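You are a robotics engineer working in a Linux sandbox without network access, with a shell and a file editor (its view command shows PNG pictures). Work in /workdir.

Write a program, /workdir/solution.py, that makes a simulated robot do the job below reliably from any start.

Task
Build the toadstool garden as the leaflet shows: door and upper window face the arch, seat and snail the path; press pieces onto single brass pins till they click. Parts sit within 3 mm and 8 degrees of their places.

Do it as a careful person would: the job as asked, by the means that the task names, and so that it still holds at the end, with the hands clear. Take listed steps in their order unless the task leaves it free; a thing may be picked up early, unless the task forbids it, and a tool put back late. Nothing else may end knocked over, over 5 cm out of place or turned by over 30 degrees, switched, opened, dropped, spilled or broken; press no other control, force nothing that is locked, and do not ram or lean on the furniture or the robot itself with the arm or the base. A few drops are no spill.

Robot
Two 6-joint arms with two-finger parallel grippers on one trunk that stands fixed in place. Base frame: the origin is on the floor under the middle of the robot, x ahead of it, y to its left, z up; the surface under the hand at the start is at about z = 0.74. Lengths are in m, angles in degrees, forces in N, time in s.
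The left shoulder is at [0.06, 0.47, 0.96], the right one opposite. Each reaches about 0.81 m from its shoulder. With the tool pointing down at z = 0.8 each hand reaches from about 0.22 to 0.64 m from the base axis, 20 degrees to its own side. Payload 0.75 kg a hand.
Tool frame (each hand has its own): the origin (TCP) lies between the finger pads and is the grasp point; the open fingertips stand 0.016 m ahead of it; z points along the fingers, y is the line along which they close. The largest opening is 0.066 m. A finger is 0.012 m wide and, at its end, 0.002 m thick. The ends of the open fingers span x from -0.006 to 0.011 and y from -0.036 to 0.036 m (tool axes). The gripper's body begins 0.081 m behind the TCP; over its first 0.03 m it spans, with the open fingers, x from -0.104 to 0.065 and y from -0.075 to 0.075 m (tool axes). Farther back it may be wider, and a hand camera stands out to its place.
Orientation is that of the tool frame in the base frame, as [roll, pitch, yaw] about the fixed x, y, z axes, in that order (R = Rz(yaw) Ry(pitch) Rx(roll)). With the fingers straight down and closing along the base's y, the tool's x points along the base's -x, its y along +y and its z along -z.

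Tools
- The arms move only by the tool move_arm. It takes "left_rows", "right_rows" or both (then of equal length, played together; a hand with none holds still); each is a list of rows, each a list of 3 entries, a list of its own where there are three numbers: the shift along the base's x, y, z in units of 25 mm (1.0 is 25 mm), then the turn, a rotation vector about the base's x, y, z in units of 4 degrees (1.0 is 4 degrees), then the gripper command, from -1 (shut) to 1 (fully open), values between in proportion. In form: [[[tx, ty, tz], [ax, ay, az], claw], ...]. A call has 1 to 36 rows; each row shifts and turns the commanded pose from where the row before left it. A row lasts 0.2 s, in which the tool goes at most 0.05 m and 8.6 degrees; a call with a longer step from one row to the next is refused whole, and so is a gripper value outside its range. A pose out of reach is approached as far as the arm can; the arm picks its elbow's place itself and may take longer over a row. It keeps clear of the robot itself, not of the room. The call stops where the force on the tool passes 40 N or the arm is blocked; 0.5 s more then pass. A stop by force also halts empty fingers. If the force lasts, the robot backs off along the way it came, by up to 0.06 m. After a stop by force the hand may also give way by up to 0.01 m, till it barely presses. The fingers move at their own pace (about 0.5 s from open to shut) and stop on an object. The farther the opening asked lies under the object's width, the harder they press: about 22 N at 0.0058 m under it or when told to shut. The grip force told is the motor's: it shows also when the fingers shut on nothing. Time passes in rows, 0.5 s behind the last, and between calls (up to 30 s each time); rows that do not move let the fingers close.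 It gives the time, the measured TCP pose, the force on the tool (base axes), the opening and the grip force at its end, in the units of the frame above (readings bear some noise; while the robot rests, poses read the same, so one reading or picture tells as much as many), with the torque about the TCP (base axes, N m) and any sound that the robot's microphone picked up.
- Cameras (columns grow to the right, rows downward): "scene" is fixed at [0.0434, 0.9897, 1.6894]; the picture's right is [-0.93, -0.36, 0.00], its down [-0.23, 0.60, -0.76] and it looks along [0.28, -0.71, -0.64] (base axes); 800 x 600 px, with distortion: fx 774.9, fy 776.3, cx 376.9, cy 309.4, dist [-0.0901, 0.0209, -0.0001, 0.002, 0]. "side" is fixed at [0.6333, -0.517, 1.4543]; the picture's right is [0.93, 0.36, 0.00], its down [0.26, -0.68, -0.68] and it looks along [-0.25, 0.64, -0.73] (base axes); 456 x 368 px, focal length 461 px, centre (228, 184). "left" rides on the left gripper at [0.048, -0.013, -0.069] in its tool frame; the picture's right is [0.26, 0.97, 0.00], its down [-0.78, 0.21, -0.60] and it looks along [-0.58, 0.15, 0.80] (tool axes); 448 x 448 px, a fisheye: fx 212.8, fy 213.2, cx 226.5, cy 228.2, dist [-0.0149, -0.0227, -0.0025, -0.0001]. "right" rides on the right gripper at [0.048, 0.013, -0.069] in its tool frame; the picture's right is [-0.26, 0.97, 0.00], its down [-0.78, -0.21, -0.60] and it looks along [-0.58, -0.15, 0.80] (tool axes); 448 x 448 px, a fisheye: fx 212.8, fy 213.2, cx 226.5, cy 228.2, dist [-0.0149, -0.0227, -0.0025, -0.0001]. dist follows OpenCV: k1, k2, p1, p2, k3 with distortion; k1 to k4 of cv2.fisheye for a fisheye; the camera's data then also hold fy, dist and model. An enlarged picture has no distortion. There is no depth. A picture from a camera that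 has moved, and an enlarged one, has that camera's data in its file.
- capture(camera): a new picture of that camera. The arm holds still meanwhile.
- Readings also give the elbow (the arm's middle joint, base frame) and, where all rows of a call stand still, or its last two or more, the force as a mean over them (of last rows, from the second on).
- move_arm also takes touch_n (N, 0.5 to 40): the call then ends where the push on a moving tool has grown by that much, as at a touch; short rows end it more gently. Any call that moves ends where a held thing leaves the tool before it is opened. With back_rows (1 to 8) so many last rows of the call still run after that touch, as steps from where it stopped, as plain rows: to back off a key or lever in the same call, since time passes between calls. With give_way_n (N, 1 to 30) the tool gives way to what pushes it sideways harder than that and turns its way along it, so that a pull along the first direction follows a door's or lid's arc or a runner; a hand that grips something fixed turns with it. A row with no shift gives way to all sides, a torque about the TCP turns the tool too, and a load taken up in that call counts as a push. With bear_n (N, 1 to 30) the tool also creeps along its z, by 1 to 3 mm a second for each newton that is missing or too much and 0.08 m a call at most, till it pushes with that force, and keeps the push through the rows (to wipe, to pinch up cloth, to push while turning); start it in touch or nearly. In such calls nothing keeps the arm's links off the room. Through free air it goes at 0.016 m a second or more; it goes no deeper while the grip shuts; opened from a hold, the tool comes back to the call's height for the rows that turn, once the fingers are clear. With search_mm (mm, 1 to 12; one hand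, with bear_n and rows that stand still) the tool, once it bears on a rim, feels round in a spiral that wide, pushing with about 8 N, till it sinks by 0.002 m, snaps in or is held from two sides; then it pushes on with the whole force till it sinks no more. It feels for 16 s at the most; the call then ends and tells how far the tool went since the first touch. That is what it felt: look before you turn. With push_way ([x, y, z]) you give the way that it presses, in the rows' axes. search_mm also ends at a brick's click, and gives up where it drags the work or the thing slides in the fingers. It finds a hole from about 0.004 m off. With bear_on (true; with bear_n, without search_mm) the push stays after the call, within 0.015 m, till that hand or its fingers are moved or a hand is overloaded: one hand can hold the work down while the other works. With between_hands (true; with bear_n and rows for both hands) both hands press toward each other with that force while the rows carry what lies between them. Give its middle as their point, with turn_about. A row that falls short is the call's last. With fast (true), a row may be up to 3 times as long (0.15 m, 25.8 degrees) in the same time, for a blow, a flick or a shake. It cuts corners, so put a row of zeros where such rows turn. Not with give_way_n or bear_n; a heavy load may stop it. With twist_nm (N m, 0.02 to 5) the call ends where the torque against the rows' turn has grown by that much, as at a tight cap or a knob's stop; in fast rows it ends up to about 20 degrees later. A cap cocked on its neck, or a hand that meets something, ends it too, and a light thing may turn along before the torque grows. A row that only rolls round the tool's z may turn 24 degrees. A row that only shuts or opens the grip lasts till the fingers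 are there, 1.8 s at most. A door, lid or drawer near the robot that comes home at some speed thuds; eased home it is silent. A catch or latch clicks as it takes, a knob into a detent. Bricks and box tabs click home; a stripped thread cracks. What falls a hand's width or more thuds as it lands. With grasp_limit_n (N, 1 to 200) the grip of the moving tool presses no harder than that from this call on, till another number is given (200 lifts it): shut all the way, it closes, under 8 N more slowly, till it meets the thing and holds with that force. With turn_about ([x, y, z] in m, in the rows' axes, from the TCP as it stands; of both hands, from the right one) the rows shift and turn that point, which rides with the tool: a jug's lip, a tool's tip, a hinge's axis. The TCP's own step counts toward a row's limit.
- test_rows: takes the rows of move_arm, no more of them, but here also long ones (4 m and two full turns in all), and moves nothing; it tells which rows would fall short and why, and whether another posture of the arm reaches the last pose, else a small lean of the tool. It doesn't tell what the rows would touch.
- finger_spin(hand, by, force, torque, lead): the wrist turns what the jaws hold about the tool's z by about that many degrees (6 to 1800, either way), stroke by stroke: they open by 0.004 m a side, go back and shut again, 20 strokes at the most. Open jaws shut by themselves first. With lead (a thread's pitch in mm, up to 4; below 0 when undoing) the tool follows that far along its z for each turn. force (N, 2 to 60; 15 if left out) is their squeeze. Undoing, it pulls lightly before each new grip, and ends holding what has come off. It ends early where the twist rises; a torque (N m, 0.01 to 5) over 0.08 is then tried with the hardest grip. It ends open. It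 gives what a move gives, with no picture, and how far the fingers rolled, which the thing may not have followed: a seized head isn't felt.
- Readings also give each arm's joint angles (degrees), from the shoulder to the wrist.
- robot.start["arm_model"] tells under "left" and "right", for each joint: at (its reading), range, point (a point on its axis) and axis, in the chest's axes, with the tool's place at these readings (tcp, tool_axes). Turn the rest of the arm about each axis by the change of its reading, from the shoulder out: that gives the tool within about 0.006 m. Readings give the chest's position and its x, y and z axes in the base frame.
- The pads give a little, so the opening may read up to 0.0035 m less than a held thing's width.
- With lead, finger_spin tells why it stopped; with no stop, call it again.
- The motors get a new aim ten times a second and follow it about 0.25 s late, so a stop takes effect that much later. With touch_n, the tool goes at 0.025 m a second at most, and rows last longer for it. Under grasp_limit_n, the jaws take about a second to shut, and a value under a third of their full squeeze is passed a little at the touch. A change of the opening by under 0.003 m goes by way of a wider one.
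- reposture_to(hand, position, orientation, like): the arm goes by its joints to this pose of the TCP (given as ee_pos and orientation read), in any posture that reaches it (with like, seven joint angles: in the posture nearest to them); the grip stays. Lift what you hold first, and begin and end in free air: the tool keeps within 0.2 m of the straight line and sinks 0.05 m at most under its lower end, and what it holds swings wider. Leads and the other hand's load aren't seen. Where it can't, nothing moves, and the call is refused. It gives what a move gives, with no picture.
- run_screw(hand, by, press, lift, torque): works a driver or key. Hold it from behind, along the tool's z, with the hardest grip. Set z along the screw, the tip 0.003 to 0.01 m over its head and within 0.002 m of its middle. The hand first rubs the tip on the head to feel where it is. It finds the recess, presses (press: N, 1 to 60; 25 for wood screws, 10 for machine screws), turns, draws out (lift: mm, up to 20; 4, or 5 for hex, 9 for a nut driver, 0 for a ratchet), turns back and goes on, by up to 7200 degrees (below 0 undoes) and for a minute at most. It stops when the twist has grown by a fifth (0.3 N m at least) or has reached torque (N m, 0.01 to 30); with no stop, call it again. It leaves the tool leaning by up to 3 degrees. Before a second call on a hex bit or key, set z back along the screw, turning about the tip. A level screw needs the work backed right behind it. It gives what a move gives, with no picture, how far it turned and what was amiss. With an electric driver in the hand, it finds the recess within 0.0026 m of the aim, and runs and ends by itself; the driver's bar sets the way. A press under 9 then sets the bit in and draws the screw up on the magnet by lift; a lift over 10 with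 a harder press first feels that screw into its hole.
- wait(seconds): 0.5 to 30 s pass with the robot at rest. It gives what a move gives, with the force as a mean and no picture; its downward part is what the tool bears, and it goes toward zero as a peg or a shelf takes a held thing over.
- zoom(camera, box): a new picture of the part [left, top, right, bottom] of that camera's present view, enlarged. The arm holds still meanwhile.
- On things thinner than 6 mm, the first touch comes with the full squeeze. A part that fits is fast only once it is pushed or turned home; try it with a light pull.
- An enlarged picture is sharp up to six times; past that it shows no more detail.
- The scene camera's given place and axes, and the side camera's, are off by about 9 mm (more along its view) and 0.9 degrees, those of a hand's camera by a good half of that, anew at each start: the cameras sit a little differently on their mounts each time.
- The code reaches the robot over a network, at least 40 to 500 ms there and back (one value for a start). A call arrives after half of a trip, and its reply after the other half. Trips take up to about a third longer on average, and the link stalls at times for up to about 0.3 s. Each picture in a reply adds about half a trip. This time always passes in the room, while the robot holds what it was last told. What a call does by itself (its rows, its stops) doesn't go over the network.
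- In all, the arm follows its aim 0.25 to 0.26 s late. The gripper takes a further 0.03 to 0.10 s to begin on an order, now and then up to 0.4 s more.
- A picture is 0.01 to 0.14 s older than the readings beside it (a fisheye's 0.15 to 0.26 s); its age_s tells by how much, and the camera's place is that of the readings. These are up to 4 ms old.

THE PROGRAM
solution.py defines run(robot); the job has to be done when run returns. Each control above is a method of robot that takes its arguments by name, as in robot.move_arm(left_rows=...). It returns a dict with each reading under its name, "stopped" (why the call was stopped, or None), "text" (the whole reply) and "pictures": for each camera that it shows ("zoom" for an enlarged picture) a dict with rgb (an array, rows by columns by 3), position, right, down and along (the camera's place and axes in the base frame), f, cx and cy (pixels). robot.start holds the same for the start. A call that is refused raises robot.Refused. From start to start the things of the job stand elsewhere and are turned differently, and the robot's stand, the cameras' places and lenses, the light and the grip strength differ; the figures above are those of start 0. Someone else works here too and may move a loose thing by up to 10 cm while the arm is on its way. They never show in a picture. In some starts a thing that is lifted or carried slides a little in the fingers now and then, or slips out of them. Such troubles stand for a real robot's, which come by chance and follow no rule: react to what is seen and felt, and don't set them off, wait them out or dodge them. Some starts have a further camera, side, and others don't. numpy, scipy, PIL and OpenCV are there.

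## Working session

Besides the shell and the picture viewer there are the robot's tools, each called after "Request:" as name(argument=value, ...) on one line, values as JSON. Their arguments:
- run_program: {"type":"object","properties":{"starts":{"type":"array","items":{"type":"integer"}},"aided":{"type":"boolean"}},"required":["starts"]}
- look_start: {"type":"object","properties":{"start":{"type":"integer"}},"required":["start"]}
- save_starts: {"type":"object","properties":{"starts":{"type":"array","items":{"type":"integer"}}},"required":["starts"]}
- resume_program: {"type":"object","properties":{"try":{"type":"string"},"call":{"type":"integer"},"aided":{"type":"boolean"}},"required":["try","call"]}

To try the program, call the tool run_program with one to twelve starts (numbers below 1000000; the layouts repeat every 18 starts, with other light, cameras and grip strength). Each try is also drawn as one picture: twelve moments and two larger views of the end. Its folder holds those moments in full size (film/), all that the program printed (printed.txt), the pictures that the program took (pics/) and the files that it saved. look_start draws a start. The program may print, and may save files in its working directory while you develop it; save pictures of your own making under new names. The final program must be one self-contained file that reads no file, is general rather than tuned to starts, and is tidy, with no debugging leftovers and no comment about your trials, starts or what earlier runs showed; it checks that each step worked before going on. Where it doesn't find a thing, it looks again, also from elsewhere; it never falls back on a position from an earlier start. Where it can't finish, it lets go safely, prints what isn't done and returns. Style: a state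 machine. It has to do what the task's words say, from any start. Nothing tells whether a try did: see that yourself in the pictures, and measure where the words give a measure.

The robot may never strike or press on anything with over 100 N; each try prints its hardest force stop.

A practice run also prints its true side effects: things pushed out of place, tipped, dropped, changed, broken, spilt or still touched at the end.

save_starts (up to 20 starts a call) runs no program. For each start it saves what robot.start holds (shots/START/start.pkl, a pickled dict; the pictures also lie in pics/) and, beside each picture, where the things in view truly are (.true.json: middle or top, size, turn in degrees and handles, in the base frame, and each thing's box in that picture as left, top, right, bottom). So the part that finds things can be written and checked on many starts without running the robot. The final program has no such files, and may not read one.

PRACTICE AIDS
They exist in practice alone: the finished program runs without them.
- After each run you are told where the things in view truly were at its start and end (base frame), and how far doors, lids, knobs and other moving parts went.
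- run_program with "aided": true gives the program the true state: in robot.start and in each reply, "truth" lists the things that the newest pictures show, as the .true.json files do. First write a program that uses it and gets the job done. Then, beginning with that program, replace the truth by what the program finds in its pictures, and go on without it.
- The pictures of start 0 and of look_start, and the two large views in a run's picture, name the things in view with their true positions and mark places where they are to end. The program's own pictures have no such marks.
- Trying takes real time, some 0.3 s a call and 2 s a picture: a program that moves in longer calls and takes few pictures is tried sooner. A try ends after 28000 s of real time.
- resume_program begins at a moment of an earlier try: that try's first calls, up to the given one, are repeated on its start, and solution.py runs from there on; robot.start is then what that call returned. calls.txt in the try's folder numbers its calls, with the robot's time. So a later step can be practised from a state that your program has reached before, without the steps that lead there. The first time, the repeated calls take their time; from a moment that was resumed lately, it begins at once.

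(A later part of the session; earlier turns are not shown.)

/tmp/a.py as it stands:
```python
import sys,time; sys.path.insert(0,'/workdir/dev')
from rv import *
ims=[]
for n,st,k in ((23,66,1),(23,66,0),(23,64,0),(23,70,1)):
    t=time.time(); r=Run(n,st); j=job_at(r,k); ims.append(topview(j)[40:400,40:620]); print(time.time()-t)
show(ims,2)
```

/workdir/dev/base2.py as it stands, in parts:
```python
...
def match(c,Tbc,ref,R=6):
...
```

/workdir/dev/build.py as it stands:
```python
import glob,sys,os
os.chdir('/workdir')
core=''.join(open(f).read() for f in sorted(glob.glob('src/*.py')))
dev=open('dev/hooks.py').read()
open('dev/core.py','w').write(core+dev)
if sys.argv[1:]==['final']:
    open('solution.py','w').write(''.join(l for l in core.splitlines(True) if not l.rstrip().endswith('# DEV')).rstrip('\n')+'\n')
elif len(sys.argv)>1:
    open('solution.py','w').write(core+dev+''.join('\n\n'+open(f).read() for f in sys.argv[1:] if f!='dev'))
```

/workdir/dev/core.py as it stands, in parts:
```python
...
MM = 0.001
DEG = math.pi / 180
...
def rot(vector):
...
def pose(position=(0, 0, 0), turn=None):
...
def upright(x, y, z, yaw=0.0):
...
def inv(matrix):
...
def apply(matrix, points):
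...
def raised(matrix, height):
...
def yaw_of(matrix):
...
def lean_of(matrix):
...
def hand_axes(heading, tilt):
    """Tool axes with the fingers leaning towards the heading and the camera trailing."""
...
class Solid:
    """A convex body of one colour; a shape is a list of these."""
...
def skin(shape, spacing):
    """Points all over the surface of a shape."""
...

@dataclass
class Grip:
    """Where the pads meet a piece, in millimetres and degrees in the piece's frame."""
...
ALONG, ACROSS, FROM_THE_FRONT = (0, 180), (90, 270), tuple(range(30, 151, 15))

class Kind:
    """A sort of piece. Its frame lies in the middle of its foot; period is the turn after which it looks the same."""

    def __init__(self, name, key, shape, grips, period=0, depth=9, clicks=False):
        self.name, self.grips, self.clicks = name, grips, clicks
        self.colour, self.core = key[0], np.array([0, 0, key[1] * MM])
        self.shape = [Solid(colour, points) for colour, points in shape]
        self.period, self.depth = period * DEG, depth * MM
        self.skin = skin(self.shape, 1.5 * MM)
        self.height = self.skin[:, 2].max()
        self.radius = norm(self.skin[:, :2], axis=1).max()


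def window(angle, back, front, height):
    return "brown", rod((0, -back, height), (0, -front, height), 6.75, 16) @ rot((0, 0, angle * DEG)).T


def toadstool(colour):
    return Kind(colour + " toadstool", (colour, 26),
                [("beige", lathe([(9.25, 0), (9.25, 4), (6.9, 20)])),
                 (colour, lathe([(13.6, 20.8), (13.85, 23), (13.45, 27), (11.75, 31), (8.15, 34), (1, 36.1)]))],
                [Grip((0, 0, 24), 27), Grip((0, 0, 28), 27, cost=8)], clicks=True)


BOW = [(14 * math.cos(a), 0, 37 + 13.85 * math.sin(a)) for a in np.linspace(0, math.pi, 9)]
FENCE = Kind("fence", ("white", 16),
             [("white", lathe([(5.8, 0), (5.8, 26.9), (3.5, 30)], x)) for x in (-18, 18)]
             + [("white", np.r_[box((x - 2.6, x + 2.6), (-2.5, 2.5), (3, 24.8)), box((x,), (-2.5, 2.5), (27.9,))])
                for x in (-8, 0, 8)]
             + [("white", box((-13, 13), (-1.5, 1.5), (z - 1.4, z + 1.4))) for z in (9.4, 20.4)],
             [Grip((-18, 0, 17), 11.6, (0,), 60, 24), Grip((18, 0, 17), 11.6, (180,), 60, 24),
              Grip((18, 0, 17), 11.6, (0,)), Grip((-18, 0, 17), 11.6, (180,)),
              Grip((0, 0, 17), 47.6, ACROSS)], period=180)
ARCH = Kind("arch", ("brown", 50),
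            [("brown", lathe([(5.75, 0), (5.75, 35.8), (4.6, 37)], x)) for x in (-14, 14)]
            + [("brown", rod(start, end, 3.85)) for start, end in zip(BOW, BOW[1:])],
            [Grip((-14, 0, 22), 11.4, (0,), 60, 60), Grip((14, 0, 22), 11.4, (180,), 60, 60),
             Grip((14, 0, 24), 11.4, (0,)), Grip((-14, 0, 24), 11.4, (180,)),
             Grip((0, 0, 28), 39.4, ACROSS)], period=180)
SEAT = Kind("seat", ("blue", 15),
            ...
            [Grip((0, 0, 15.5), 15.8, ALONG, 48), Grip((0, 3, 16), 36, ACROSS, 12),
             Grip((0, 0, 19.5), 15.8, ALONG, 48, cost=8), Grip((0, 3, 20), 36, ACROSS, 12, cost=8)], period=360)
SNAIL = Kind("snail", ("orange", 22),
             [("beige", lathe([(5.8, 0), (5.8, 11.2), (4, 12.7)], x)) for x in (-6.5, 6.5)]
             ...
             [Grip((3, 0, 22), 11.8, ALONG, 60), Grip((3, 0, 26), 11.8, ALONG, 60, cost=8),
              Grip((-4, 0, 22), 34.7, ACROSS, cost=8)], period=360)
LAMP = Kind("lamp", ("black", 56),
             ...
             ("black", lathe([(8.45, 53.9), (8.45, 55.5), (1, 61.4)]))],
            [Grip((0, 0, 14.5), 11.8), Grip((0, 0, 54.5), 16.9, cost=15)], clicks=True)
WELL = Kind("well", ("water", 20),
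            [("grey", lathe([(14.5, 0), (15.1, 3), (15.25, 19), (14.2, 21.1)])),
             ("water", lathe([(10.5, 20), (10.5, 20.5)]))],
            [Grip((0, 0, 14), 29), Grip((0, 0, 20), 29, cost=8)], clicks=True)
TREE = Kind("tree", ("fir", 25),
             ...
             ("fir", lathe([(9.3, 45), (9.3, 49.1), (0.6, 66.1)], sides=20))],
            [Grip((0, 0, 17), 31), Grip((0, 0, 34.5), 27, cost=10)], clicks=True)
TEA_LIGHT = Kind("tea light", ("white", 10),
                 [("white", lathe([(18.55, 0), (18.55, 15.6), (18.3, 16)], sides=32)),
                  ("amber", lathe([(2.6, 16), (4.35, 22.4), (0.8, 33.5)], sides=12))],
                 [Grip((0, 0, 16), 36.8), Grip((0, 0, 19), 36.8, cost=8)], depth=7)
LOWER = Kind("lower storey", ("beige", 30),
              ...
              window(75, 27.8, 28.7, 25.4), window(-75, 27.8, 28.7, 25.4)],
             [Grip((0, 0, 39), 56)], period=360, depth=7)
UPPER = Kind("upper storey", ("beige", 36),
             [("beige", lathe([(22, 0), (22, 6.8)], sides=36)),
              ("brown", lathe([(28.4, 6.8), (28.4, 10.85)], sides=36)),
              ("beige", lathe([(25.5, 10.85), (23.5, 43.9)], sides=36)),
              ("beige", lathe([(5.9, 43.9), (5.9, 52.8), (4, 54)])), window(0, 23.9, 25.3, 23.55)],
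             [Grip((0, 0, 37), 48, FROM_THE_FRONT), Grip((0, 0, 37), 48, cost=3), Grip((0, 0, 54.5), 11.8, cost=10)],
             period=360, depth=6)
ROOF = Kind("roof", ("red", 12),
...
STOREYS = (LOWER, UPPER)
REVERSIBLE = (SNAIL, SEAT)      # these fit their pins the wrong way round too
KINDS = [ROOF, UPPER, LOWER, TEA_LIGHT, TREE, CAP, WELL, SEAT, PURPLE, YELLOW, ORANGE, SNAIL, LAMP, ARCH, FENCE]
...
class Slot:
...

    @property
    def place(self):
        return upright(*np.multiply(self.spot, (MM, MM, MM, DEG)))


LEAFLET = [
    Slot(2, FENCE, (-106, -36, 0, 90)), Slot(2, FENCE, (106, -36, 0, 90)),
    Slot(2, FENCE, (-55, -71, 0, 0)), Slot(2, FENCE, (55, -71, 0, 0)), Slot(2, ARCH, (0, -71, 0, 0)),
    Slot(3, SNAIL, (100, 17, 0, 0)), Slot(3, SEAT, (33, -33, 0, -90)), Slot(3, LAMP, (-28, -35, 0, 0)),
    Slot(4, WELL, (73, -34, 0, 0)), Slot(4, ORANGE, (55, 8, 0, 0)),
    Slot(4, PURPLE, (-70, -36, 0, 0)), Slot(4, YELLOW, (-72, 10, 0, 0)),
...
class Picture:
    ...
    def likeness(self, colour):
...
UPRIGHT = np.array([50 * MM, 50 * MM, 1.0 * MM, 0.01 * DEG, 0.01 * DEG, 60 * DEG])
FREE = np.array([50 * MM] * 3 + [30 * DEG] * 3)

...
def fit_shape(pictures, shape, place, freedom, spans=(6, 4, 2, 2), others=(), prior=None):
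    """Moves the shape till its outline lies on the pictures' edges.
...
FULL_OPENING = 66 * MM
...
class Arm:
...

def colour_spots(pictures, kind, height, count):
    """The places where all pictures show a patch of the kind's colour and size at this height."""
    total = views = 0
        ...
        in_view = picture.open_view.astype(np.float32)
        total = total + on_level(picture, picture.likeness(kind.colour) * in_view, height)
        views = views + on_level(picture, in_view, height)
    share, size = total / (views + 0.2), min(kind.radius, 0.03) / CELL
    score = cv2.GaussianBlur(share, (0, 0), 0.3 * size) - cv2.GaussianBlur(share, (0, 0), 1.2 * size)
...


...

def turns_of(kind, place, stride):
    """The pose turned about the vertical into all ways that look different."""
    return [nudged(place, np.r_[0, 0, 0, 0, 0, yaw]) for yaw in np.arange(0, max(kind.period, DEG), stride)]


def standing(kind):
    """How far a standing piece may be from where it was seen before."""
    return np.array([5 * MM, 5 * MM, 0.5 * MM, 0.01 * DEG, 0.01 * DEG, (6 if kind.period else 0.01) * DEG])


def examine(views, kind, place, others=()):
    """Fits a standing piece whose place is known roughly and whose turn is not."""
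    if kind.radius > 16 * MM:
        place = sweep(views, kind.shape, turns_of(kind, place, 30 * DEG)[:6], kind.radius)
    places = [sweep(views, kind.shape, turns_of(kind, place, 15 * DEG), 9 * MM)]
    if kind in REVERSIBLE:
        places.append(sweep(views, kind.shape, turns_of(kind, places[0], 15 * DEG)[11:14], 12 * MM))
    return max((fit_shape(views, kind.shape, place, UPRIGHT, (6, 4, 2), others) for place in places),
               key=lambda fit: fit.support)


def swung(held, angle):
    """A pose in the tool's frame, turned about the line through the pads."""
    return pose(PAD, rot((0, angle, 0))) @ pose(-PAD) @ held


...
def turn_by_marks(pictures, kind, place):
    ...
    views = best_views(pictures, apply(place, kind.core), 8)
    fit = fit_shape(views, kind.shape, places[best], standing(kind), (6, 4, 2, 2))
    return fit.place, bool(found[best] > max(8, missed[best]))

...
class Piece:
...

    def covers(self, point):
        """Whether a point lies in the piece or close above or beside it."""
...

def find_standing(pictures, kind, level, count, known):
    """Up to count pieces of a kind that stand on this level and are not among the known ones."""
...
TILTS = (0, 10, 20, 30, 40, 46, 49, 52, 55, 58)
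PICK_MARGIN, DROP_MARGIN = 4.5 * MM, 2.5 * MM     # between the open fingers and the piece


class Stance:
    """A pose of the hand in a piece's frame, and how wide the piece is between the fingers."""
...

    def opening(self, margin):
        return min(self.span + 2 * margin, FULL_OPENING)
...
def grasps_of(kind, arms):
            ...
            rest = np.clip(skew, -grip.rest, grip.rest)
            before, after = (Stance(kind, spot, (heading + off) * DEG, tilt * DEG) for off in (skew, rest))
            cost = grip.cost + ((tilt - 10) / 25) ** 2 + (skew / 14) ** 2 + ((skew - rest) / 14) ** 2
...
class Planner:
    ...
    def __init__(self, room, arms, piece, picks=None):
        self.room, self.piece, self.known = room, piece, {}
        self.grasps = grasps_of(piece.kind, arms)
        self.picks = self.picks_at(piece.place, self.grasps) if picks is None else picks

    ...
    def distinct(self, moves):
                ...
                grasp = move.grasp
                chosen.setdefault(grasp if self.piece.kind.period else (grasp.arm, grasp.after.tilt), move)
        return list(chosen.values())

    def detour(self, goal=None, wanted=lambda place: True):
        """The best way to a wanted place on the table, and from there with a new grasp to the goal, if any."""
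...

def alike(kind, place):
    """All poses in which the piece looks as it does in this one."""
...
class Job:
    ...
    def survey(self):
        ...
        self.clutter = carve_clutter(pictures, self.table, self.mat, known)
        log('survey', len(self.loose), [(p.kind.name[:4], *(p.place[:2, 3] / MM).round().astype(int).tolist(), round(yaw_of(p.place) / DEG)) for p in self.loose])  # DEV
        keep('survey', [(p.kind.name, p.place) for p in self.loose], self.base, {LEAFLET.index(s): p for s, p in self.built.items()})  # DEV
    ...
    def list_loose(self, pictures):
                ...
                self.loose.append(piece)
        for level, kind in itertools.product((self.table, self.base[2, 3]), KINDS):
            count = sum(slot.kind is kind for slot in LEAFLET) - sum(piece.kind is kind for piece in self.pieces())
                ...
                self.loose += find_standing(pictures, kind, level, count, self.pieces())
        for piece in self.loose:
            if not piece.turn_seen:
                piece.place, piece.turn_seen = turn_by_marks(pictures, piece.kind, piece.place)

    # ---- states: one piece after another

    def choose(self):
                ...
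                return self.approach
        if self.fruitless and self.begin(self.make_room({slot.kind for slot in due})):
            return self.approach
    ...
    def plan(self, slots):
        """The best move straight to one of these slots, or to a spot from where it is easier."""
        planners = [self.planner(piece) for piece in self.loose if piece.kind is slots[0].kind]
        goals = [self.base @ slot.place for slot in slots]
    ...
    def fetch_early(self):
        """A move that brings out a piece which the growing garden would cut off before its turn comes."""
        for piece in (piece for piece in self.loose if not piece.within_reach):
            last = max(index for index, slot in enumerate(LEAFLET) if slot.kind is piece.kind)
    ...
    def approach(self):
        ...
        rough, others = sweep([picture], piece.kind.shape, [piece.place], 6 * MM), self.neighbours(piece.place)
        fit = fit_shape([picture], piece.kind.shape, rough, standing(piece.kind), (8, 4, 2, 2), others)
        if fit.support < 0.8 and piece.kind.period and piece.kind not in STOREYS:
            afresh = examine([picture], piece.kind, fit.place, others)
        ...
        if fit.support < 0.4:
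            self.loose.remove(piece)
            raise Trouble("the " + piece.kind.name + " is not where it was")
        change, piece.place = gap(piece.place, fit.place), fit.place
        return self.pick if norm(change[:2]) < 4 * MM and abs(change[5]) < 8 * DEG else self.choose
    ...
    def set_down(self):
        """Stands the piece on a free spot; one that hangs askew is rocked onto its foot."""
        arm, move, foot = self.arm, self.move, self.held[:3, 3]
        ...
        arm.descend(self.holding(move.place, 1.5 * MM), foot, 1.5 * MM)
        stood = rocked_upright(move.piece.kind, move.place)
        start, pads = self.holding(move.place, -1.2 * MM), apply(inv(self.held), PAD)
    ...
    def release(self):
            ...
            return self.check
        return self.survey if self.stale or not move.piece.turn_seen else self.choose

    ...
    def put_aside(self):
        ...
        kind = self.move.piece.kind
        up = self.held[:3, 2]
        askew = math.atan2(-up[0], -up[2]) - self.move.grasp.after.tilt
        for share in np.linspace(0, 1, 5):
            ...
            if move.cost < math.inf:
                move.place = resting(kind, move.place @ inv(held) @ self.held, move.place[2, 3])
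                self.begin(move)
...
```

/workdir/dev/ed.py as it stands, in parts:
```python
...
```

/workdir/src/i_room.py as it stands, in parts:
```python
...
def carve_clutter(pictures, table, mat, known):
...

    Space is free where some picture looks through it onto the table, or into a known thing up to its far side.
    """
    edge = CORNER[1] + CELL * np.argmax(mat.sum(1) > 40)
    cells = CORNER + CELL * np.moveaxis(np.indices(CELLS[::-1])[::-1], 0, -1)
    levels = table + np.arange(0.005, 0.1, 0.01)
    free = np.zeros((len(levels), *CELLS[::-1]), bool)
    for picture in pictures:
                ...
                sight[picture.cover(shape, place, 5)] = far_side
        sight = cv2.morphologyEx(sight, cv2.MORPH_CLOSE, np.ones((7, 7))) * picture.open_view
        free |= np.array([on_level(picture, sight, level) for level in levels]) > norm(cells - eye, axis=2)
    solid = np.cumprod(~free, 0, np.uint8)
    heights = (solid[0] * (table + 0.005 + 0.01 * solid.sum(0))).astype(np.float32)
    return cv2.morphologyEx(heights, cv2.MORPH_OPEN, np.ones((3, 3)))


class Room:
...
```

View /workdir/dev/v.png

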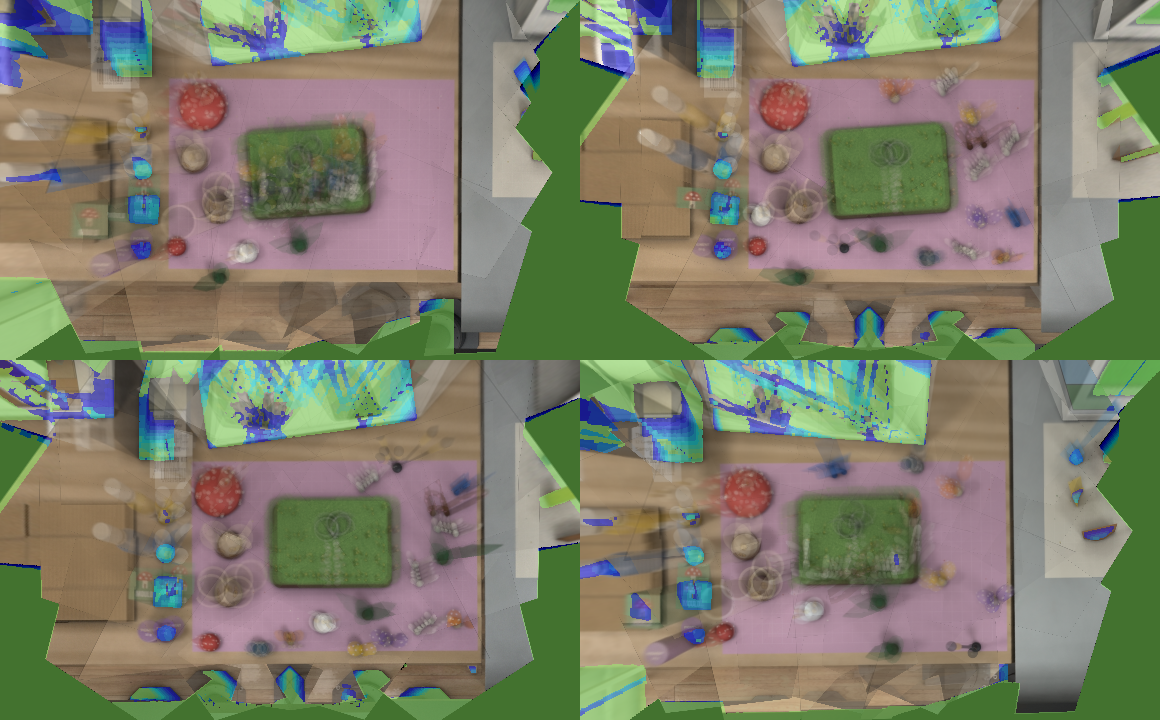

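```bash
cd /workdir; python - <<'E'
import sys; sys.path.insert(0,'dev')
from ed import Ed
with Ed('src/i_room.py') as e:
    e.cut('''    solid = np.cumprod(~free''','''    return cv2.morphologyEx(heights, cv2.MORPH_OPEN''','''    standing_up = ~free & (np.cumsum(0.5 - free, 0) >= 0)
    heights = np.max(standing_up * (levels + 0.01)[:, None, None], 0).astype(np.float32)
''')
    e('''up to its far side.
    """''','''up to its far side.
    What is left counts as far up as it is mostly unbroken.
    """''')
E
python dev/build.py dev; cd dev; sed -i 's/ims.append(topview(j)\[40:400,40:620\])/ims.append(topview(j)[40:380,60:560]); print([(j.clutter[cells_of(box(np.linspace(x-.02,x+.02,21),np.linspace(y-.03,y+.03,31),(0,)))].max()-j.table).round(3) for x,y in (((.595,.29),(.52,.29)) if st==66 else ())])/' /tmp/a.py; python /tmp/a.py
```

```text
[np.float64(0.085), np.float64(0.085)]
1.439516544342041
[np.float64(0.085), np.float64(0.095)]
1.3943030834197998
[]
1.183755874633789
[]
1.1273577213287354
```

View /workdir/dev/v.png

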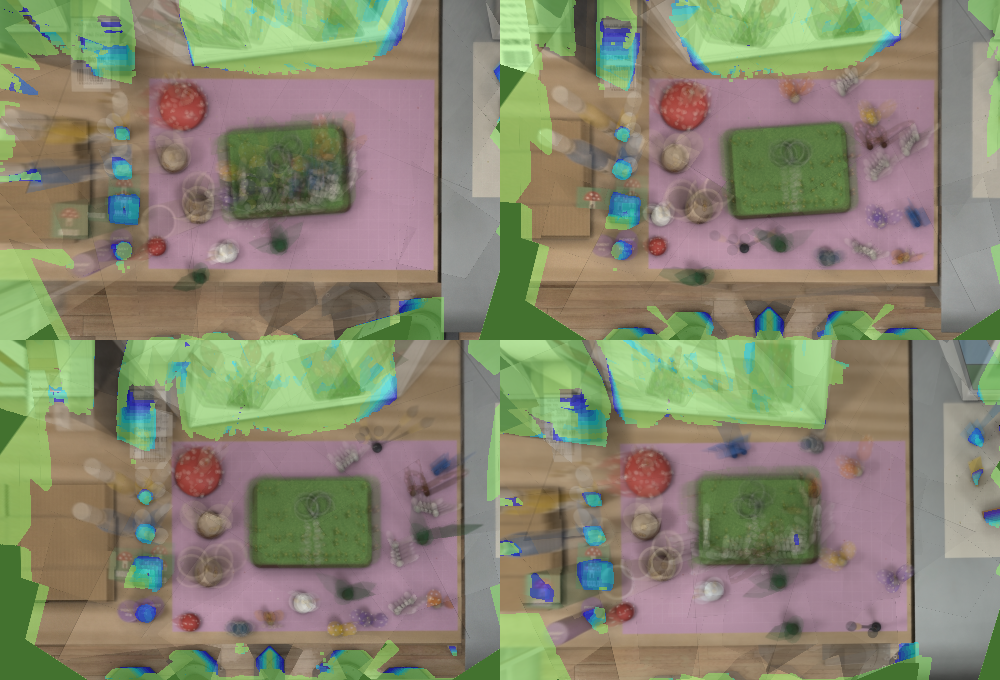

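```bash
cd /workdir; python - <<'E'
import sys; sys.path.insert(0,'dev')
from ed import Ed
with Ed('src/i_room.py') as e:
    e.cut('''        sight = cv2.morphologyEx(sight, cv2.MORPH_CLOSE''','''    return cv2.morphologyEx(heights, cv2.MORPH_OPEN''','''        sight = cv2.morphologyEx(sight, cv2.MORPH_CLOSE, np.ones((7, 7)))
        sight = np.where(sight > 0, sight, -1) * picture.open_view
        seen = np.array([on_level(picture, sight, level) for level in levels])
        votes += 3 * (seen > norm(cells - eye, axis=2)) - (seen < 0)
    solid = np.cumprod(votes <= 0, 0, np.uint8)
    heights = (solid[0] * (table + 0.005 + 0.01 * solid.sum(0))).astype(np.float32)
''')
    e("free = np.zeros((len(levels), *CELLS[::-1]), bool)","votes = np.zeros((len(levels), *CELLS[::-1]), np.int16)")
    e('''    Space is free where some picture looks through it onto the table, or into a known thing up to its far side.
    What is left counts as far up as it is mostly unbroken.
''','''    Space is free where enough pictures look through it onto the table, or into a known thing up to its far side.
''')
E
python dev/build.py dev; cd dev; python /tmp/a.py
```

```text
[np.float64(0.085), np.float64(0.095)]
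1.8265912532806396
[np.float64(0.085), np.float64(0.095)]
1.8218212127685547
[]
1.774876594543457
[]
1.792980432510376
```

View /workdir/dev/v.png

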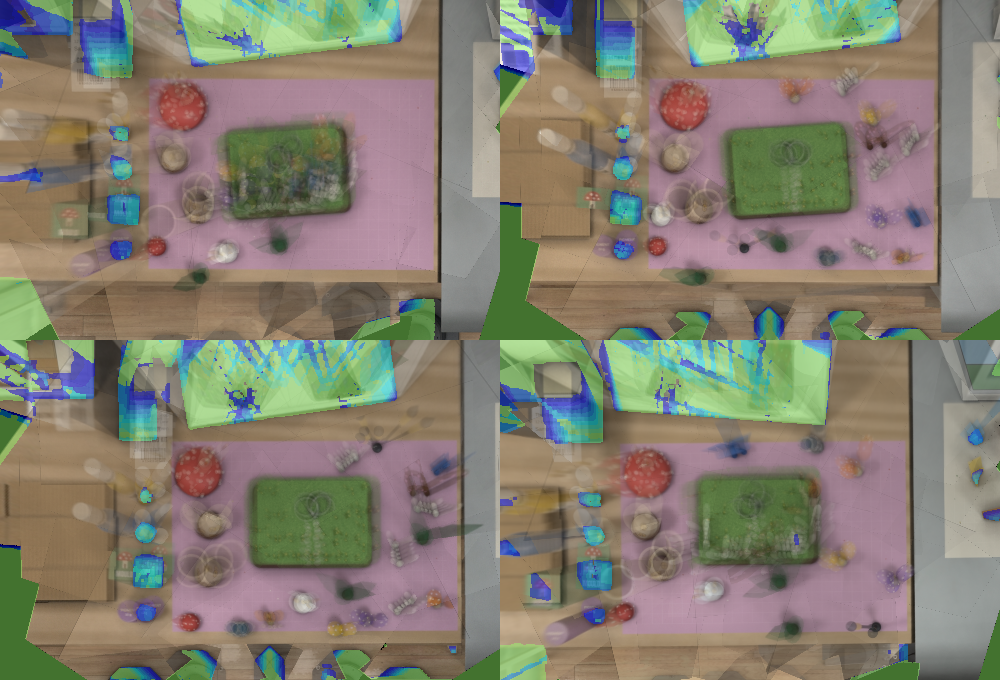

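```bash
cd /workdir/dev; cat plan2.py; (python plan2.py "[(22,s) for s in (53,55,57,58,59,60,61,62,63)]" > /tmp/p1 2>&1 &  python plan2.py "[(23,s) for s in (64,65,66,67,68,69,70,72,74)]" > /tmp/p2 2>&1; wait); cat /tmp/p1 /tmp/p2 | cut -c1-260
```

```text
"""dry run of choose() on the first survey of real runs"""
from rv import *
from tr import truths,NAMES
def dry(j):
    j.use=lambda arm:None; out=[]; j.fruitless=0
    for n in range(45):
        try: st=j.choose()
        except Trouble as t:
            out.append('!'+str(t)[-14:]); j.fruitless+=1; continue
        if st!=j.approach: break
        m=j.move; j.fruitless=0; g=m.grasp; odd=g.spot[2]/MM!=m.piece.kind.grips[0].spot[2] and m.piece.kind in(TREE,UPPER,LAMP)
        if not m.slot or m.cost>9 or odd: out.append(f"{m.piece.kind.name[:3]}{'' if m.slot else '>'}{'^' if odd else ''}{m.cost:.0f}@{len(j.built)}")
        if m.slot: j.loose.remove(m.piece); j.built[m.slot]=m.slot.place
        else: m.piece.place=m.place; m.piece.detours+=1; m.piece.turn_seen=True
    return len(j.built),' '.join(out)
if __name__=='__main__':
  for n,s in eval(sys.argv[1]):
    r=Run(n,s); j=job_at(r,0); T=[x for t in truths(r)[20:38] if t for x in t]; e=[]
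    for p in j.loose:
        if p.kind in STOREYS:
            pl,seen=turn_by_marks(j.pics,p.kind,p.place); x=[x for x in T if NAMES.get(x['name']) is p.kind][-1]; e.append((round((yaw_of(pl)/DEG-x['yaw']+180)%360-180,1),seen))
    t=time.time(); print(s,e,len(j.loose),*dry(j),f'{time.time()-t:.0f}s',flush=True)
53 [(2.0, True), (-0.0, True)] 19 19 fen>7@3 7s
55 [(-0.7, True), (-0.7, True)] 19 19 fen>2@3 sna>25@5 sea>6@6 lam>1@7 tre^13@14 12s
57 [(0.4, True), (-0.1, True)] 19 19 fen>2@3 sna10@5 7s
58 [(-2.8, True), (-0.7, True)] 19 19 fen>4@3 arc>3@4 sna>8@5 sea>2@6 wel>4@8 12s
59 [(-0.6, True), (-0.5, True)] 19 19  9s
60 [(-1.3, True), (-1.4, True)] 19 19 fen>10@3 pur>4@10 yel>1@11 tre>4@14 11s
61 [(-1.2, True), (-0.4, True)] 19 19 fen>5@3 ora9@9 12s
62 [(-0.4, True), (-0.2, True)] 19 19 tre>4@14 7s
63 [(3.2, True), (1.5, True)] 19 19 fen>4@3 pur>2@10 yel>0@11 upp^15@16 10s
64 [(-0.2, True), (0.2, True)] 19 19  7s
65 [(-1.1, True), (-0.5, True)] 19 19 sna>3@5 sea>12@6 8s
66 [(0.1, True), (-0.7, True)] 19 19 fen>7@3 tea>5@12 upp>2@16 10s
67 [(0.8, True), (-0.1, True)] 19 19 sea>7@6 upp>0@16 10s
68 [(0.6, True), (-0.2, True)] 19 19 tre^16@14 low>1@15 22s
69 [(0.0, True), (0.4, True)] 19 19 fen>4@3 yel>1@11 tre^18@14 upp>1@16 23s
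70 [(1.0, True), (2.2, True)] 19 19 fen>6@3 sea>8@6 wel>7@8 9s
72 [(-0.4, True), (-0.5, True)] 19 19 fen>3@3 sea>5@6 8s
74 [(-0.8, True), (-0.1, True)] 19 19 fen>8@3 arc9@4 sea>7@6 pur>2@10 tre10@14 10s
```

```bash
cd /workdir; mkdir -p backup; cp -r src backup/src_pre_fallen; python - <<'E'
import sys; sys.path.insert(0,'dev')
from ed import Ed
with Ed('src/d_kit.py') as e:
    e.cut('''class Kind:''','''def window(''','''class Kind:
    """A sort of piece, in a frame that lies in the middle of its foot.

    key is a colour that it shows from above and the height of that patch; flank is the same for when it has fallen.
    period is the turn after which it looks the same, and falls are the turns about x at which it can lie.
    """

    def __init__(self, name, key, shape, grips, period=0, depth=9, clicks=False, falls=(), flank=None):
        self.name, self.grips, self.clicks = name, grips, clicks
        self.colour, self.core = key[0], np.array([0, 0, key[1] * MM])
        self.flank, self.waist = (flank or key)[0], np.array([0, 0, (flank or key)[1] * MM])
        self.shape = [Solid(colour, points) for colour, points in shape]
        self.period, self.depth = period * DEG, depth * MM
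        self.skin = skin(self.shape, 1.5 * MM)
        self.height = self.skin[:, 2].max()
        self.radius = norm(self.skin[:, :2], axis=1).max()
        self.postures = [np.eye(4)] + [self.resting(pose(turn=rot((angle * DEG, 0, 0))) @ pose(-self.waist), 0)
                                       for angle in falls]

    def resting(self, place, level):
        """The pose lowered or raised till the piece just touches this level."""
        return raised(place, level - apply(place, self.skin)[:, 2].min())

    def posture_near(self, place):
        return max(self.postures, key=lambda posture: posture[2, :3] @ place[2, :3])

    def period_at(self, place):
        """The turn about the vertical after which the piece looks as in this pose; 0 if it always does."""
        return 2 * math.pi if has_fallen(place) else self.period


def has_fallen(place):
    return lean_of(place) > 50 * DEG


''')
    e("Grip((0, 0, 28), 27, cost=8)], clicks=True)","Grip((0, 0, 28), 27, cost=8)], clicks=True, falls=[77])")
    e("Grip((0, 0, 17), 47.6, ACROSS)], period=180)","Grip((0, 0, 17), 47.6, ACROSS, cost=3)], period=180, falls=[90])")
    e("Grip((0, 0, 28), 39.4, ACROSS)], period=180)",'Grip((0, 0, 28), 39.4, ACROSS, cost=3)], period=180, falls=[90], flank=("brown", 28))')
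    e("Grip((0, 3, 20), 36, ACROSS, 12, cost=8)], period=360)","Grip((0, 3, 20), 36, ACROSS, 12, cost=8)],\n            period=360, falls=[-90, 81])")
    e("Grip((-4, 0, 22), 34.7, ACROSS, cost=8)], period=360)","Grip((-4, 0, 22), 34.7, ACROSS, cost=8)], period=360, falls=[-88, 88])")
    e("Grip((0, 0, 54.5), 16.9, cost=15)], clicks=True)","Grip((0, 0, 54.5), 16.9, cost=15)], clicks=True, falls=[91])")
    e("Grip((0, 0, 20), 29, cost=8)], clicks=True)",'Grip((0, 0, 20), 29, cost=8)], clicks=True, falls=[90], flank=("grey", 10))')
    e("Grip((0, 0, 34.5), 27, cost=10)], clicks=True)","Grip((0, 0, 34.5), 27, cost=10)], clicks=True, falls=[99])")
    e("Grip((0, 0, 19), 36.8, cost=8)], depth=7)","Grip((0, 0, 19), 36.8, cost=8)], depth=7, falls=[90])")
    e("[Grip((0, 0, 39), 56)], period=360, depth=7)","[Grip((0, 0, 39), 56)], period=360, depth=7, falls=[92])")
    e("             period=360, depth=6)","             period=360, depth=6, falls=[98.5])")
with Ed('src/h_find.py') as e:
    e('''def colour_spots(pictures, kind, height, count):
    """The places where all pictures show a patch of the kind's colour and size at this height."""''','''def colour_spots(pictures, colour, radius, height, count):
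    """The places where all pictures show a patch of this colour and radius at this height."""''')
    e("picture.likeness(kind.colour) * in_view","picture.likeness(colour) * in_view")
    e("min(kind.radius, 0.03) / CELL","min(radius, 0.03) / CELL")
    e.cut('''def turns_of(''','''def swung(''','''def turns_of(kind, place, stride):
    """The pose turned about the vertical into all ways that look different."""
    pivot = apply(place, kind.waist)
    return [upright(*pivot, yaw) @ pose(-pivot) @ place for yaw in np.arange(0, kind.period_at(place) or DEG, stride)]


def unmoved(kind, place):
    """How far a loose piece may be from where it was seen before."""
    return np.array([5 * MM, 5 * MM, 0.5 * MM, 0.01 * DEG, 0.01 * DEG, (6 if kind.period_at(place) else 0.01) * DEG])


def examine(views, kind, place, others=()):
    """Fits a loose piece whose place is known roughly and whose turn is not."""
    fallen = has_fallen(place)
    if kind.radius > 16 * MM:
        place = sweep(views, kind.shape, turns_of(kind, place, 30 * DEG)[:12 if fallen else 6], kind.radius)
    places = [sweep(views, kind.shape, turns_of(kind, place, 15 * DEG), 9 * MM)]
    if kind in REVERSIBLE or fallen:
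        places.append(sweep(views, kind.shape, turns_of(kind, places[0], 15 * DEG)[11:14], 12 * MM))
    return max((fit_shape(views, kind.shape, place, PROPPED if fallen else UPRIGHT, (6, 4, 2), others)
                for place in places), key=lambda fit: fit.support)


''')
    e("fit_shape(views, kind.shape, places[best], standing(kind), (6, 4, 2, 2))","fit_shape(views, kind.shape, places[best], unmoved(kind, place), (6, 4, 2, 2))")
    e('''    def covers(self, point):''','''    @property
    def fallen(self):
        return has_fallen(self.place)

    def covers(self, point):''')
    e.cut('''def find_standing(''',None,'''def find_pieces(pictures, kind, levels, count, known):
    """Up to count pieces of a kind that stand or lie on one of the levels and are not among the known ones."""
    sure, doubtful = [], []

    def is_new(point):
        return len(sure) < count and not any(piece.covers(point) for piece in known + sure)

    for posture, level in itertools.product(kind.postures, levels):
        colour, middle = (kind.flank, kind.waist) if has_fallen(posture) else (kind.colour, kind.core)
        height = level + apply(posture, middle)[2]
        for spot in filter(is_new, colour_spots(pictures, colour, kind.radius, height, 32) if len(sure) < count else ()):
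            views = best_views(pictures, np.r_[spot, height], 6 if kind in REVERSIBLE else 4)
            fit = examine(views, kind, upright(*spot, level) @ posture)
            piece = Piece(kind, fit.place, kind not in STOREYS)
            if fit.length > 40 and fit.support > 0.5 and is_new(piece.core):
                log('   found', kind.name, fit.support, fit.length, piece.core / MM, lean_of(fit.place) / DEG) if piece.fallen or fit.support < 0.68 else 0  # DEV
                if fit.support > 0.68 + 0.1 * piece.fallen:
                    sure.append(piece)
                else:
                    doubtful.append((fit.support - 0.05 * piece.fallen, piece))
    for _, piece in sorted(doubtful, key=lambda rated: -rated[0]):
        if is_new(piece.core):
            sure.append(piece)
    return sure


''')
with Ed('src/e_vision.py') as e:
    e('''FREE = np.array(''','''PROPPED = np.array([50 * MM, 50 * MM, 1.5 * MM, 2 * DEG, 2 * DEG, 60 * DEG])
FREE = np.array(''')
with Ed('src/i_room.py') as e:
    e('''PICK_MARGIN, DROP''','''FALLEN_TILTS = (30, 34, 38, 42, 46, 49, 52, 55, 58, 70, 90, 110, 130)    # from a fallen piece's own axis
TILT_RANGE = (-47 * DEG, 59 * DEG)
PICK_MARGIN, DROP''')
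    e.cut('''class Stance:''','''    def opening(''','''def hand_at(spot, heading, tilt):
    return pose(spot, hand_axes(heading * DEG, tilt * DEG)) @ pose(-PAD)


class Stance:
    """A pose of the hand in a piece's frame; its tilt, and the piece's width between the fingers, in this posture."""

    def __init__(self, kind, tool, posture=np.eye(4)):
        level = posture @ tool
        self.tool, self.tilt = tool, math.atan2(-level[2, 0], -level[2, 2])
        heading = math.atan2(-level[0, 1], level[1, 1]) + math.pi * (self.tilt < -DEG)
        ahead, across, up = ((apply(posture, kind.skin[::3]) - apply(level, PAD)) @ rot((0, 0, heading))).T
        between = (up > -9 * MM) & (ahead < 11 * MM + max(0.4 - math.tan(abs(self.tilt)), 0) * up)
        self.span = 2 * np.abs(across[between]).max()

    @property
    def possible(self):
        return TILT_RANGE[0] < self.tilt < TILT_RANGE[1]

''')
    e("(Stance(kind, spot, (heading + off) * DEG, tilt * DEG) for off in (skew, rest))","(Stance(kind, hand_at(spot, heading + off, tilt)) for off in (skew, rest))")
    e('''@dataclass
class Move:''','''def grasps_along(kind, place, arms):
    """Grasps on a fallen piece, with a finger on either side of its axis."""
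    grasps, up = [], place[2, :3]
    for grip, heading, sign, tilt in itertools.product(kind.grips, ACROSS, (1, -1), FALLEN_TILTS):
        spot = np.multiply(grip.spot, MM)
        spot += up * max((kind.skin @ up).min() + 9 * MM - spot @ up, 0)
        stance = Stance(kind, hand_at(spot, heading, sign * tilt), place)
        if heading in grip.headings and stance.possible:
            cost = grip.cost + (stance.tilt / (30 * DEG)) ** 2
            grasps += [Grasp(arm, spot, grip.width * MM, stance, stance, cost) for arm in arms]
    return grasps


@dataclass
class Move:''')
    e("self.grasps = grasps_of(piece.kind, arms)","self.grasps = grasps_along(piece.kind, piece.place, arms) if piece.fallen else grasps_of(piece.kind, arms)")
    e("chosen.setdefault(grasp if self.piece.kind.period else (grasp.arm, grasp.after.tilt), move)","chosen.setdefault(grasp if self.turn_matters else (grasp.arm, round(grasp.after.tilt, 3)), move)")
    e("        self.room, self.piece, self.known = room, piece, {}\n","        self.room, self.piece, self.known = room, piece, {}\n        self.turn_matters = piece.kind.period_at(piece.place) > 0\n")
    e.cut('''    def detour(self''','''def alike(''','''    def to_spot(self, firsts, posture, wanted=lambda place: True, lasts=None):
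        """The best way to a wanted free place, counting the best of the last moves, if any, from there on."""
        best = Move()
        for cost, spot in self.room.free_spots(norm(apply(posture, self.piece.kind.skin)[:, :2], axis=1).max()):
            turns = [upright(*spot, yaw * DEG) @ posture for yaw in range(0, 360, 20)]
            for places in [[place] for place in turns] if self.turn_matters else [turns]:
                move = self.carry(firsts, list(filter(wanted, places)), best.cost - cost)
                move.cost += cost
                if move.cost < best.cost and lasts is not None:
                    move.cost += min((last.cost + self.rate(last.grasp.arm, last.grasp.before, place, PICK_MARGIN)
                                      for last in lasts if move.cost + last.cost < best.cost for place in places),
                                     default=math.inf)
                best = cheapest([best, move])
        return best

    def detour(self, goal=None, wanted=lambda place: True):
        """The best way to a wanted place on the table, and from there with a new grasp to the goal, if any."""
        kind, lasts = self.piece.kind, None
        if goal is not None:
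            lasts = self.distinct(self.drop(grasp, alike(kind, goal), grasp.cost) for grasp in self.grasps)
        return self.to_spot(self.distinct(self.picks), kind.posture_near(self.piece.place), wanted, lasts)

    def stand_up(self):
        """The best way to stand a fallen piece on its foot, or to lay it where that is easier."""
        piece = self.piece
        grasps = [replace(grasp, after=Stance(piece.kind, grasp.before.tool)) for grasp in self.grasps]
        lasts = self.distinct(self.to_spot([Move(grasp.cost, grasp)], np.eye(4))
                              for grasp in grasps if grasp.after.possible)
        move = cheapest(replace(last, cost=last.cost + self.rate(last.grasp.arm, last.grasp.before, piece.place,
                                                                 PICK_MARGIN)) for last in lasts)
        aside = self.to_spot(self.picks, piece.kind.posture_near(piece.place), lasts=lasts)
        return aside if aside.cost + 5 + 10 * piece.detours < move.cost else move


def rocked(kind, place):
    """The pose that a leaning piece takes as it rocks about its lowest point till it rests."""
    points = apply(place, kind.skin)
    lowest = points[points[:, 2].argmin()]
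    turn = Rotation.align_vectors([(0, 0, 1)], [place[:3, :3] @ kind.posture_near(place)[2, :3]])[0].as_matrix()
    return kind.resting(pose(lowest, turn) @ pose(-lowest) @ place, lowest[2])


''')
with Ed('src/k_job.py') as e:
    e.cut('''        for level, kind in itertools.product((self.table''','''                piece.place, piece.turn_seen = turn_by''','''        for kind in KINDS:
            count = sum(slot.kind is kind for slot in LEAFLET) - sum(piece.kind is kind for piece in self.pieces())
            self.loose += find_pieces(pictures, kind, (self.table, self.base[2, 3]), count, self.pieces())
        for piece in self.loose:
            if not piece.turn_seen and not piece.fallen:
''')
    e('''        if self.fruitless and self.begin(self.make_room''','''        for piece in self.loose:
            if piece.fallen and any(slot.kind is piece.kind for slot in due):
                if self.begin(self.planner(piece).stand_up()):
                    return self.approach
        if self.fruitless and self.begin(self.make_room''')
    e("for piece in self.loose if piece.kind is slots[0].kind]","for piece in self.loose if piece.kind is slots[0].kind and not piece.fallen]")
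    e("(piece for piece in self.loose if not piece.within_reach)","(piece for piece in self.loose if not piece.within_reach and not piece.fallen)")
    e("fit = fit_shape([picture], piece.kind.shape, rough, standing(piece.kind), (8, 4, 2, 2), others)","fit = fit_shape([picture], piece.kind.shape, rough, unmoved(piece.kind, rough), (8, 4, 2, 2), others)")
    e("if fit.support < 0.8 and piece.kind.period and piece.kind not in STOREYS:","if fit.support < 0.8 and (piece.fallen or piece.kind.period and piece.kind not in STOREYS):")
    e("        self.loose.remove(piece)\n        self.tries","        self.loose.remove(piece)\n        piece.place = self.move.place\n        self.tries")
    e('''"""Stands the piece on a free spot; one that hangs askew is rocked onto its foot."""''','''"""Puts the piece on a free spot; one that hangs askew is rocked till it rests."""''')
    e("stood = rocked_upright(move.piece.kind, move.place)","stood = rocked(move.piece.kind, move.place)")
    e("        up = self.held[:3, 2]\n","        up = self.held[:3, :3] @ kind.posture_near(self.move.piece.place)[2, :3]\n")
    e("move.place = resting(kind, move.place @ inv(held) @ self.held, move.place[2, 3])","level = apply(move.place, kind.skin)[:, 2].min()\n                move.place = kind.resting(move.place @ inv(held) @ self.held, level)")
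    e("return self.survey if self.stale or not move.piece.turn_seen else self.choose","return self.survey if self.stale or not (move.piece.turn_seen or move.piece.fallen) else self.choose")
    e("round(yaw_of(p.place) / DEG)) for p in self.loose])","round(yaw_of(p.place) / DEG)) + (('LYING', round(lean_of(p.place) / DEG)) if p.fallen else ()) for p in self.loose])")
E
grep -n "standing(\|resting(" src/*.py dev/*.py | grep -v "core.py" | cut -c1-120; cat dev/build.py
```

```text
src/d_kit.py:73:        self.postures = [np.eye(4)] + [self.resting(pose(turn=rot((angle * DEG, 0, 0))) @ pose(-self.wai
src/d_kit.py:76:    def resting(self, place, level):
src/i_room.py:292:    return kind.resting(pose(lowest, turn) @ pose(-lowest) @ place, lowest[2])
src/k_job.py:532:                move.place = kind.resting(move.place @ inv(held) @ self.held, level)
dev/det.py:13:        n=KINDS.count(k); fs=find_standing(pics,k,lv,n,known); known+=fs
dev/det2.py:9:        sp=colour_spots(pics,k,lv+k.core[2],20); fs=find_standing(pics,k,lv,KINDS.count(k))
dev/det3.py:4:    f=max(find_standing(pics,TREE,lv,2),key=lambda f:f.support); print(f.place[:3,3]*1000,lv)
import glob,sys,os
os.chdir('/workdir')
core=''.join(open(f).read() for f in sorted(glob.glob('src/*.py')))
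dev=open('dev/hooks.py').read()
open('dev/core.py','w').write(core+dev)
if sys.argv[1:]==['final']:
    open('solution.py','w').write(''.join(l for l in core.splitlines(True) if not l.rstrip().endswith('# DEV')).rstrip('\n')+'\n')
elif len(sys.argv)>1:
    open('solution.py','w').write(core+dev+''.join('\n\n'+open(f).read() for f in sys.argv[1:] if f!='dev'))
```

```bash
cd /workdir; cat >> dev/hooks.py <<'E'

def topple_pieces(plan):
    """fault injection: drops the first piece of each listed kind, leaning, just after it was lifted"""
    import os
    start = int(os.getcwd().split('_start')[1]); todo = list(plan.get(start, ())); carry = Job.carry; rng = np.random.default_rng(start)
    globals()['MOST_TROUBLES'] = 20
    def dropping(self):
        name, arm = self.move.piece.kind.name, self.arm
        if name in todo and not self.replans:
            place = arm.tool @ self.held
            for _ in range(60):
                axis = place[:3, 0] * rng.choice((-1, 1)) if self.move.piece.kind.period in (math.pi, 2 * math.pi) and self.move.piece.kind not in STOREYS else rot((0, 0, rng.uniform(0, 7)))[0]
                angle = (42 if self.move.piece.kind.radius < 25 * MM and self.move.piece.kind not in (WELL, TEA_LIGHT, UPPER) else 72) * DEG
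                pad = pose(apply(arm.tool, PAD)); tool = raised(pad @ pose(turn=rot(axis * angle)) @ inv(pad) @ arm.tool, 0.01)
                for lift in (0, .01, .02, .03):
                    t = raised(tool, lift)
                    if arm.reaches(t) and self.room().crowding(apply(t, hand_points(arm.opening + 0.02))) < 8:
                        todo.remove(name); log('INJECT drop', name, lift); self.go(t)
                        arm.set_fingers(min(arm.opening + 0.02, FULL_OPENING)); arm.slide(arm.within_reach(raised(arm.tool, 0.05))); arm.set_fingers(0)
                        return carry(self)
        return carry(self)
    Job.carry = dropping
E
cat > dev/x_drop.py <<'E'
topple_pieces({
    71: ['fence', 'snail', 'yellow toadstool', 'tea light'], 73: ['arch', 'lamp', 'tree'], 75: ['fence', 'seat', 'well', 'upper storey'],
    76: ['arch', 'snail', 'purple toadstool', 'lower storey'], 77: ['fence', 'lamp', 'seat', 'tree'], 78: ['snail', 'orange toadstool', 'tree', 'small cap']})
E
python dev/build.py dev dev/x_drop.py; cd dev; python plan2.py "[(22,53),(23,74)]"; cat > /tmp/a.py <<'E'
import glob,re,collections
c=collections.defaultdict(collections.Counter)
for f in glob.glob('/workdir/runs/0[12][0-9]_start*/log.txt'):
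    if int(f.split('/')[-2][:3])<19: continue
    for it in open(f).read().split(' ITEM ')[1:]:
        m=re.match(r'(fence|arch) \(.* (left|right) \[\s*(\S+)',it)
        if m and 'shut' in it:
            k=(m[1],'across' if m[3]=='0.' else 'post'); c[k]['n']+=1
            for w in('feel','RETRY','REPLAN','TROUBLE'): c[k][w]+=w in it
for k,v in c.items(): print(k,dict(v))
E
python /tmp/a.py; cat > /tmp/b.py <<'E'
import sys; sys.path.insert(0,'/workdir/dev')
from rv import *
rng=np.random.default_rng(0)
for n,s in ((23,64),(23,65)):
  j=job_at(Run(n,s),0); out=[]
  for name in ('fence','arch','snail','seat','lamp','yellow toadstool','tree','well','upper storey','lower storey'):
    p=[p for p in j.loose if p.kind.name==name][0]; old=p.place; k=p.kind
    gone=[q for q in j.loose if min(sl.step for sl in LEAFLET if sl.kind is q.kind)<min(sl.step for sl in LEAFLET if sl.kind is k)]
    keep_=j.loose; j.loose=[q for q in j.loose if q not in gone]; j.built={sl:sl.place for sl in LEAFLET if sl.step<min(x.step for x in LEAFLET if x.kind is k)}
    p.place=upright(*old[:3,3],rng.uniform(0,7))@k.postures[-1]; t=time.time(); steps=[]
    for _ in range(3):
        m=j.planner(p).stand_up()
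        if m.cost==math.inf: steps.append('inf'); break
        steps.append(f"{m.cost:.0f}/{m.grasp.before.tilt/DEG:.0f}>{m.grasp.after.tilt/DEG:.0f}"); p.place=m.place; p.detours+=1
        if not p.fallen: break
    out.append(f"{name[:3]} {' '.join(steps)} {time.time()-t:.0f}s"); p.place=old; j.loose=keep_
  print(s,'; '.join(out))
E
python /tmp/b.py
```

```text
53 [(2.0, True), (-0.0, True)] 19 19 fen>7@3 7s
74 [(-0.8, True), (-0.2, True)] 19 19 fen>8@3 arc>7@4 sea>7@6 pur>2@10 tre10@14 11s
('fence', 'post') {'n': 94, 'feel': 18, 'RETRY': 5, 'REPLAN': 3, 'TROUBLE': 0}
('fence', 'across') {'n': 45, 'feel': 8, 'RETRY': 1, 'REPLAN': 1, 'TROUBLE': 1}
('arch', 'post') {'n': 32, 'feel': 11, 'RETRY': 0, 'REPLAN': 0, 'TROUBLE': 3}
('arch', 'across') {'n': 3, 'feel': 1, 'RETRY': 1, 'REPLAN': 0, 'TROUBLE': 0}Traceback (most recent call last):
  File "/tmp/b.py", line 12, in <module>
    m=j.planner(p).stand_up()
  File "/workdir/dev/core.py", line 1483, in stand_up
    grasps = [replace(grasp, after=Stance(piece.kind, grasp.before.tool)) for grasp in self.grasps]
                                   ~~~~~~^^^^^^^^^^^^^^^^^^^^^^^^^^^^^^^
  File "/workdir/dev/core.py", line 1337, in __init__
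    self.span = 2 * np.abs(across[between]).max()
                    ~~~~~~~~~~~~~~~~~~~~~~~~~~~^^
    return umr_maximum(a, axis, None, out, keepdims, initial, where)
ValueError: zero-size array to reduction operation maximum which has no identity
```

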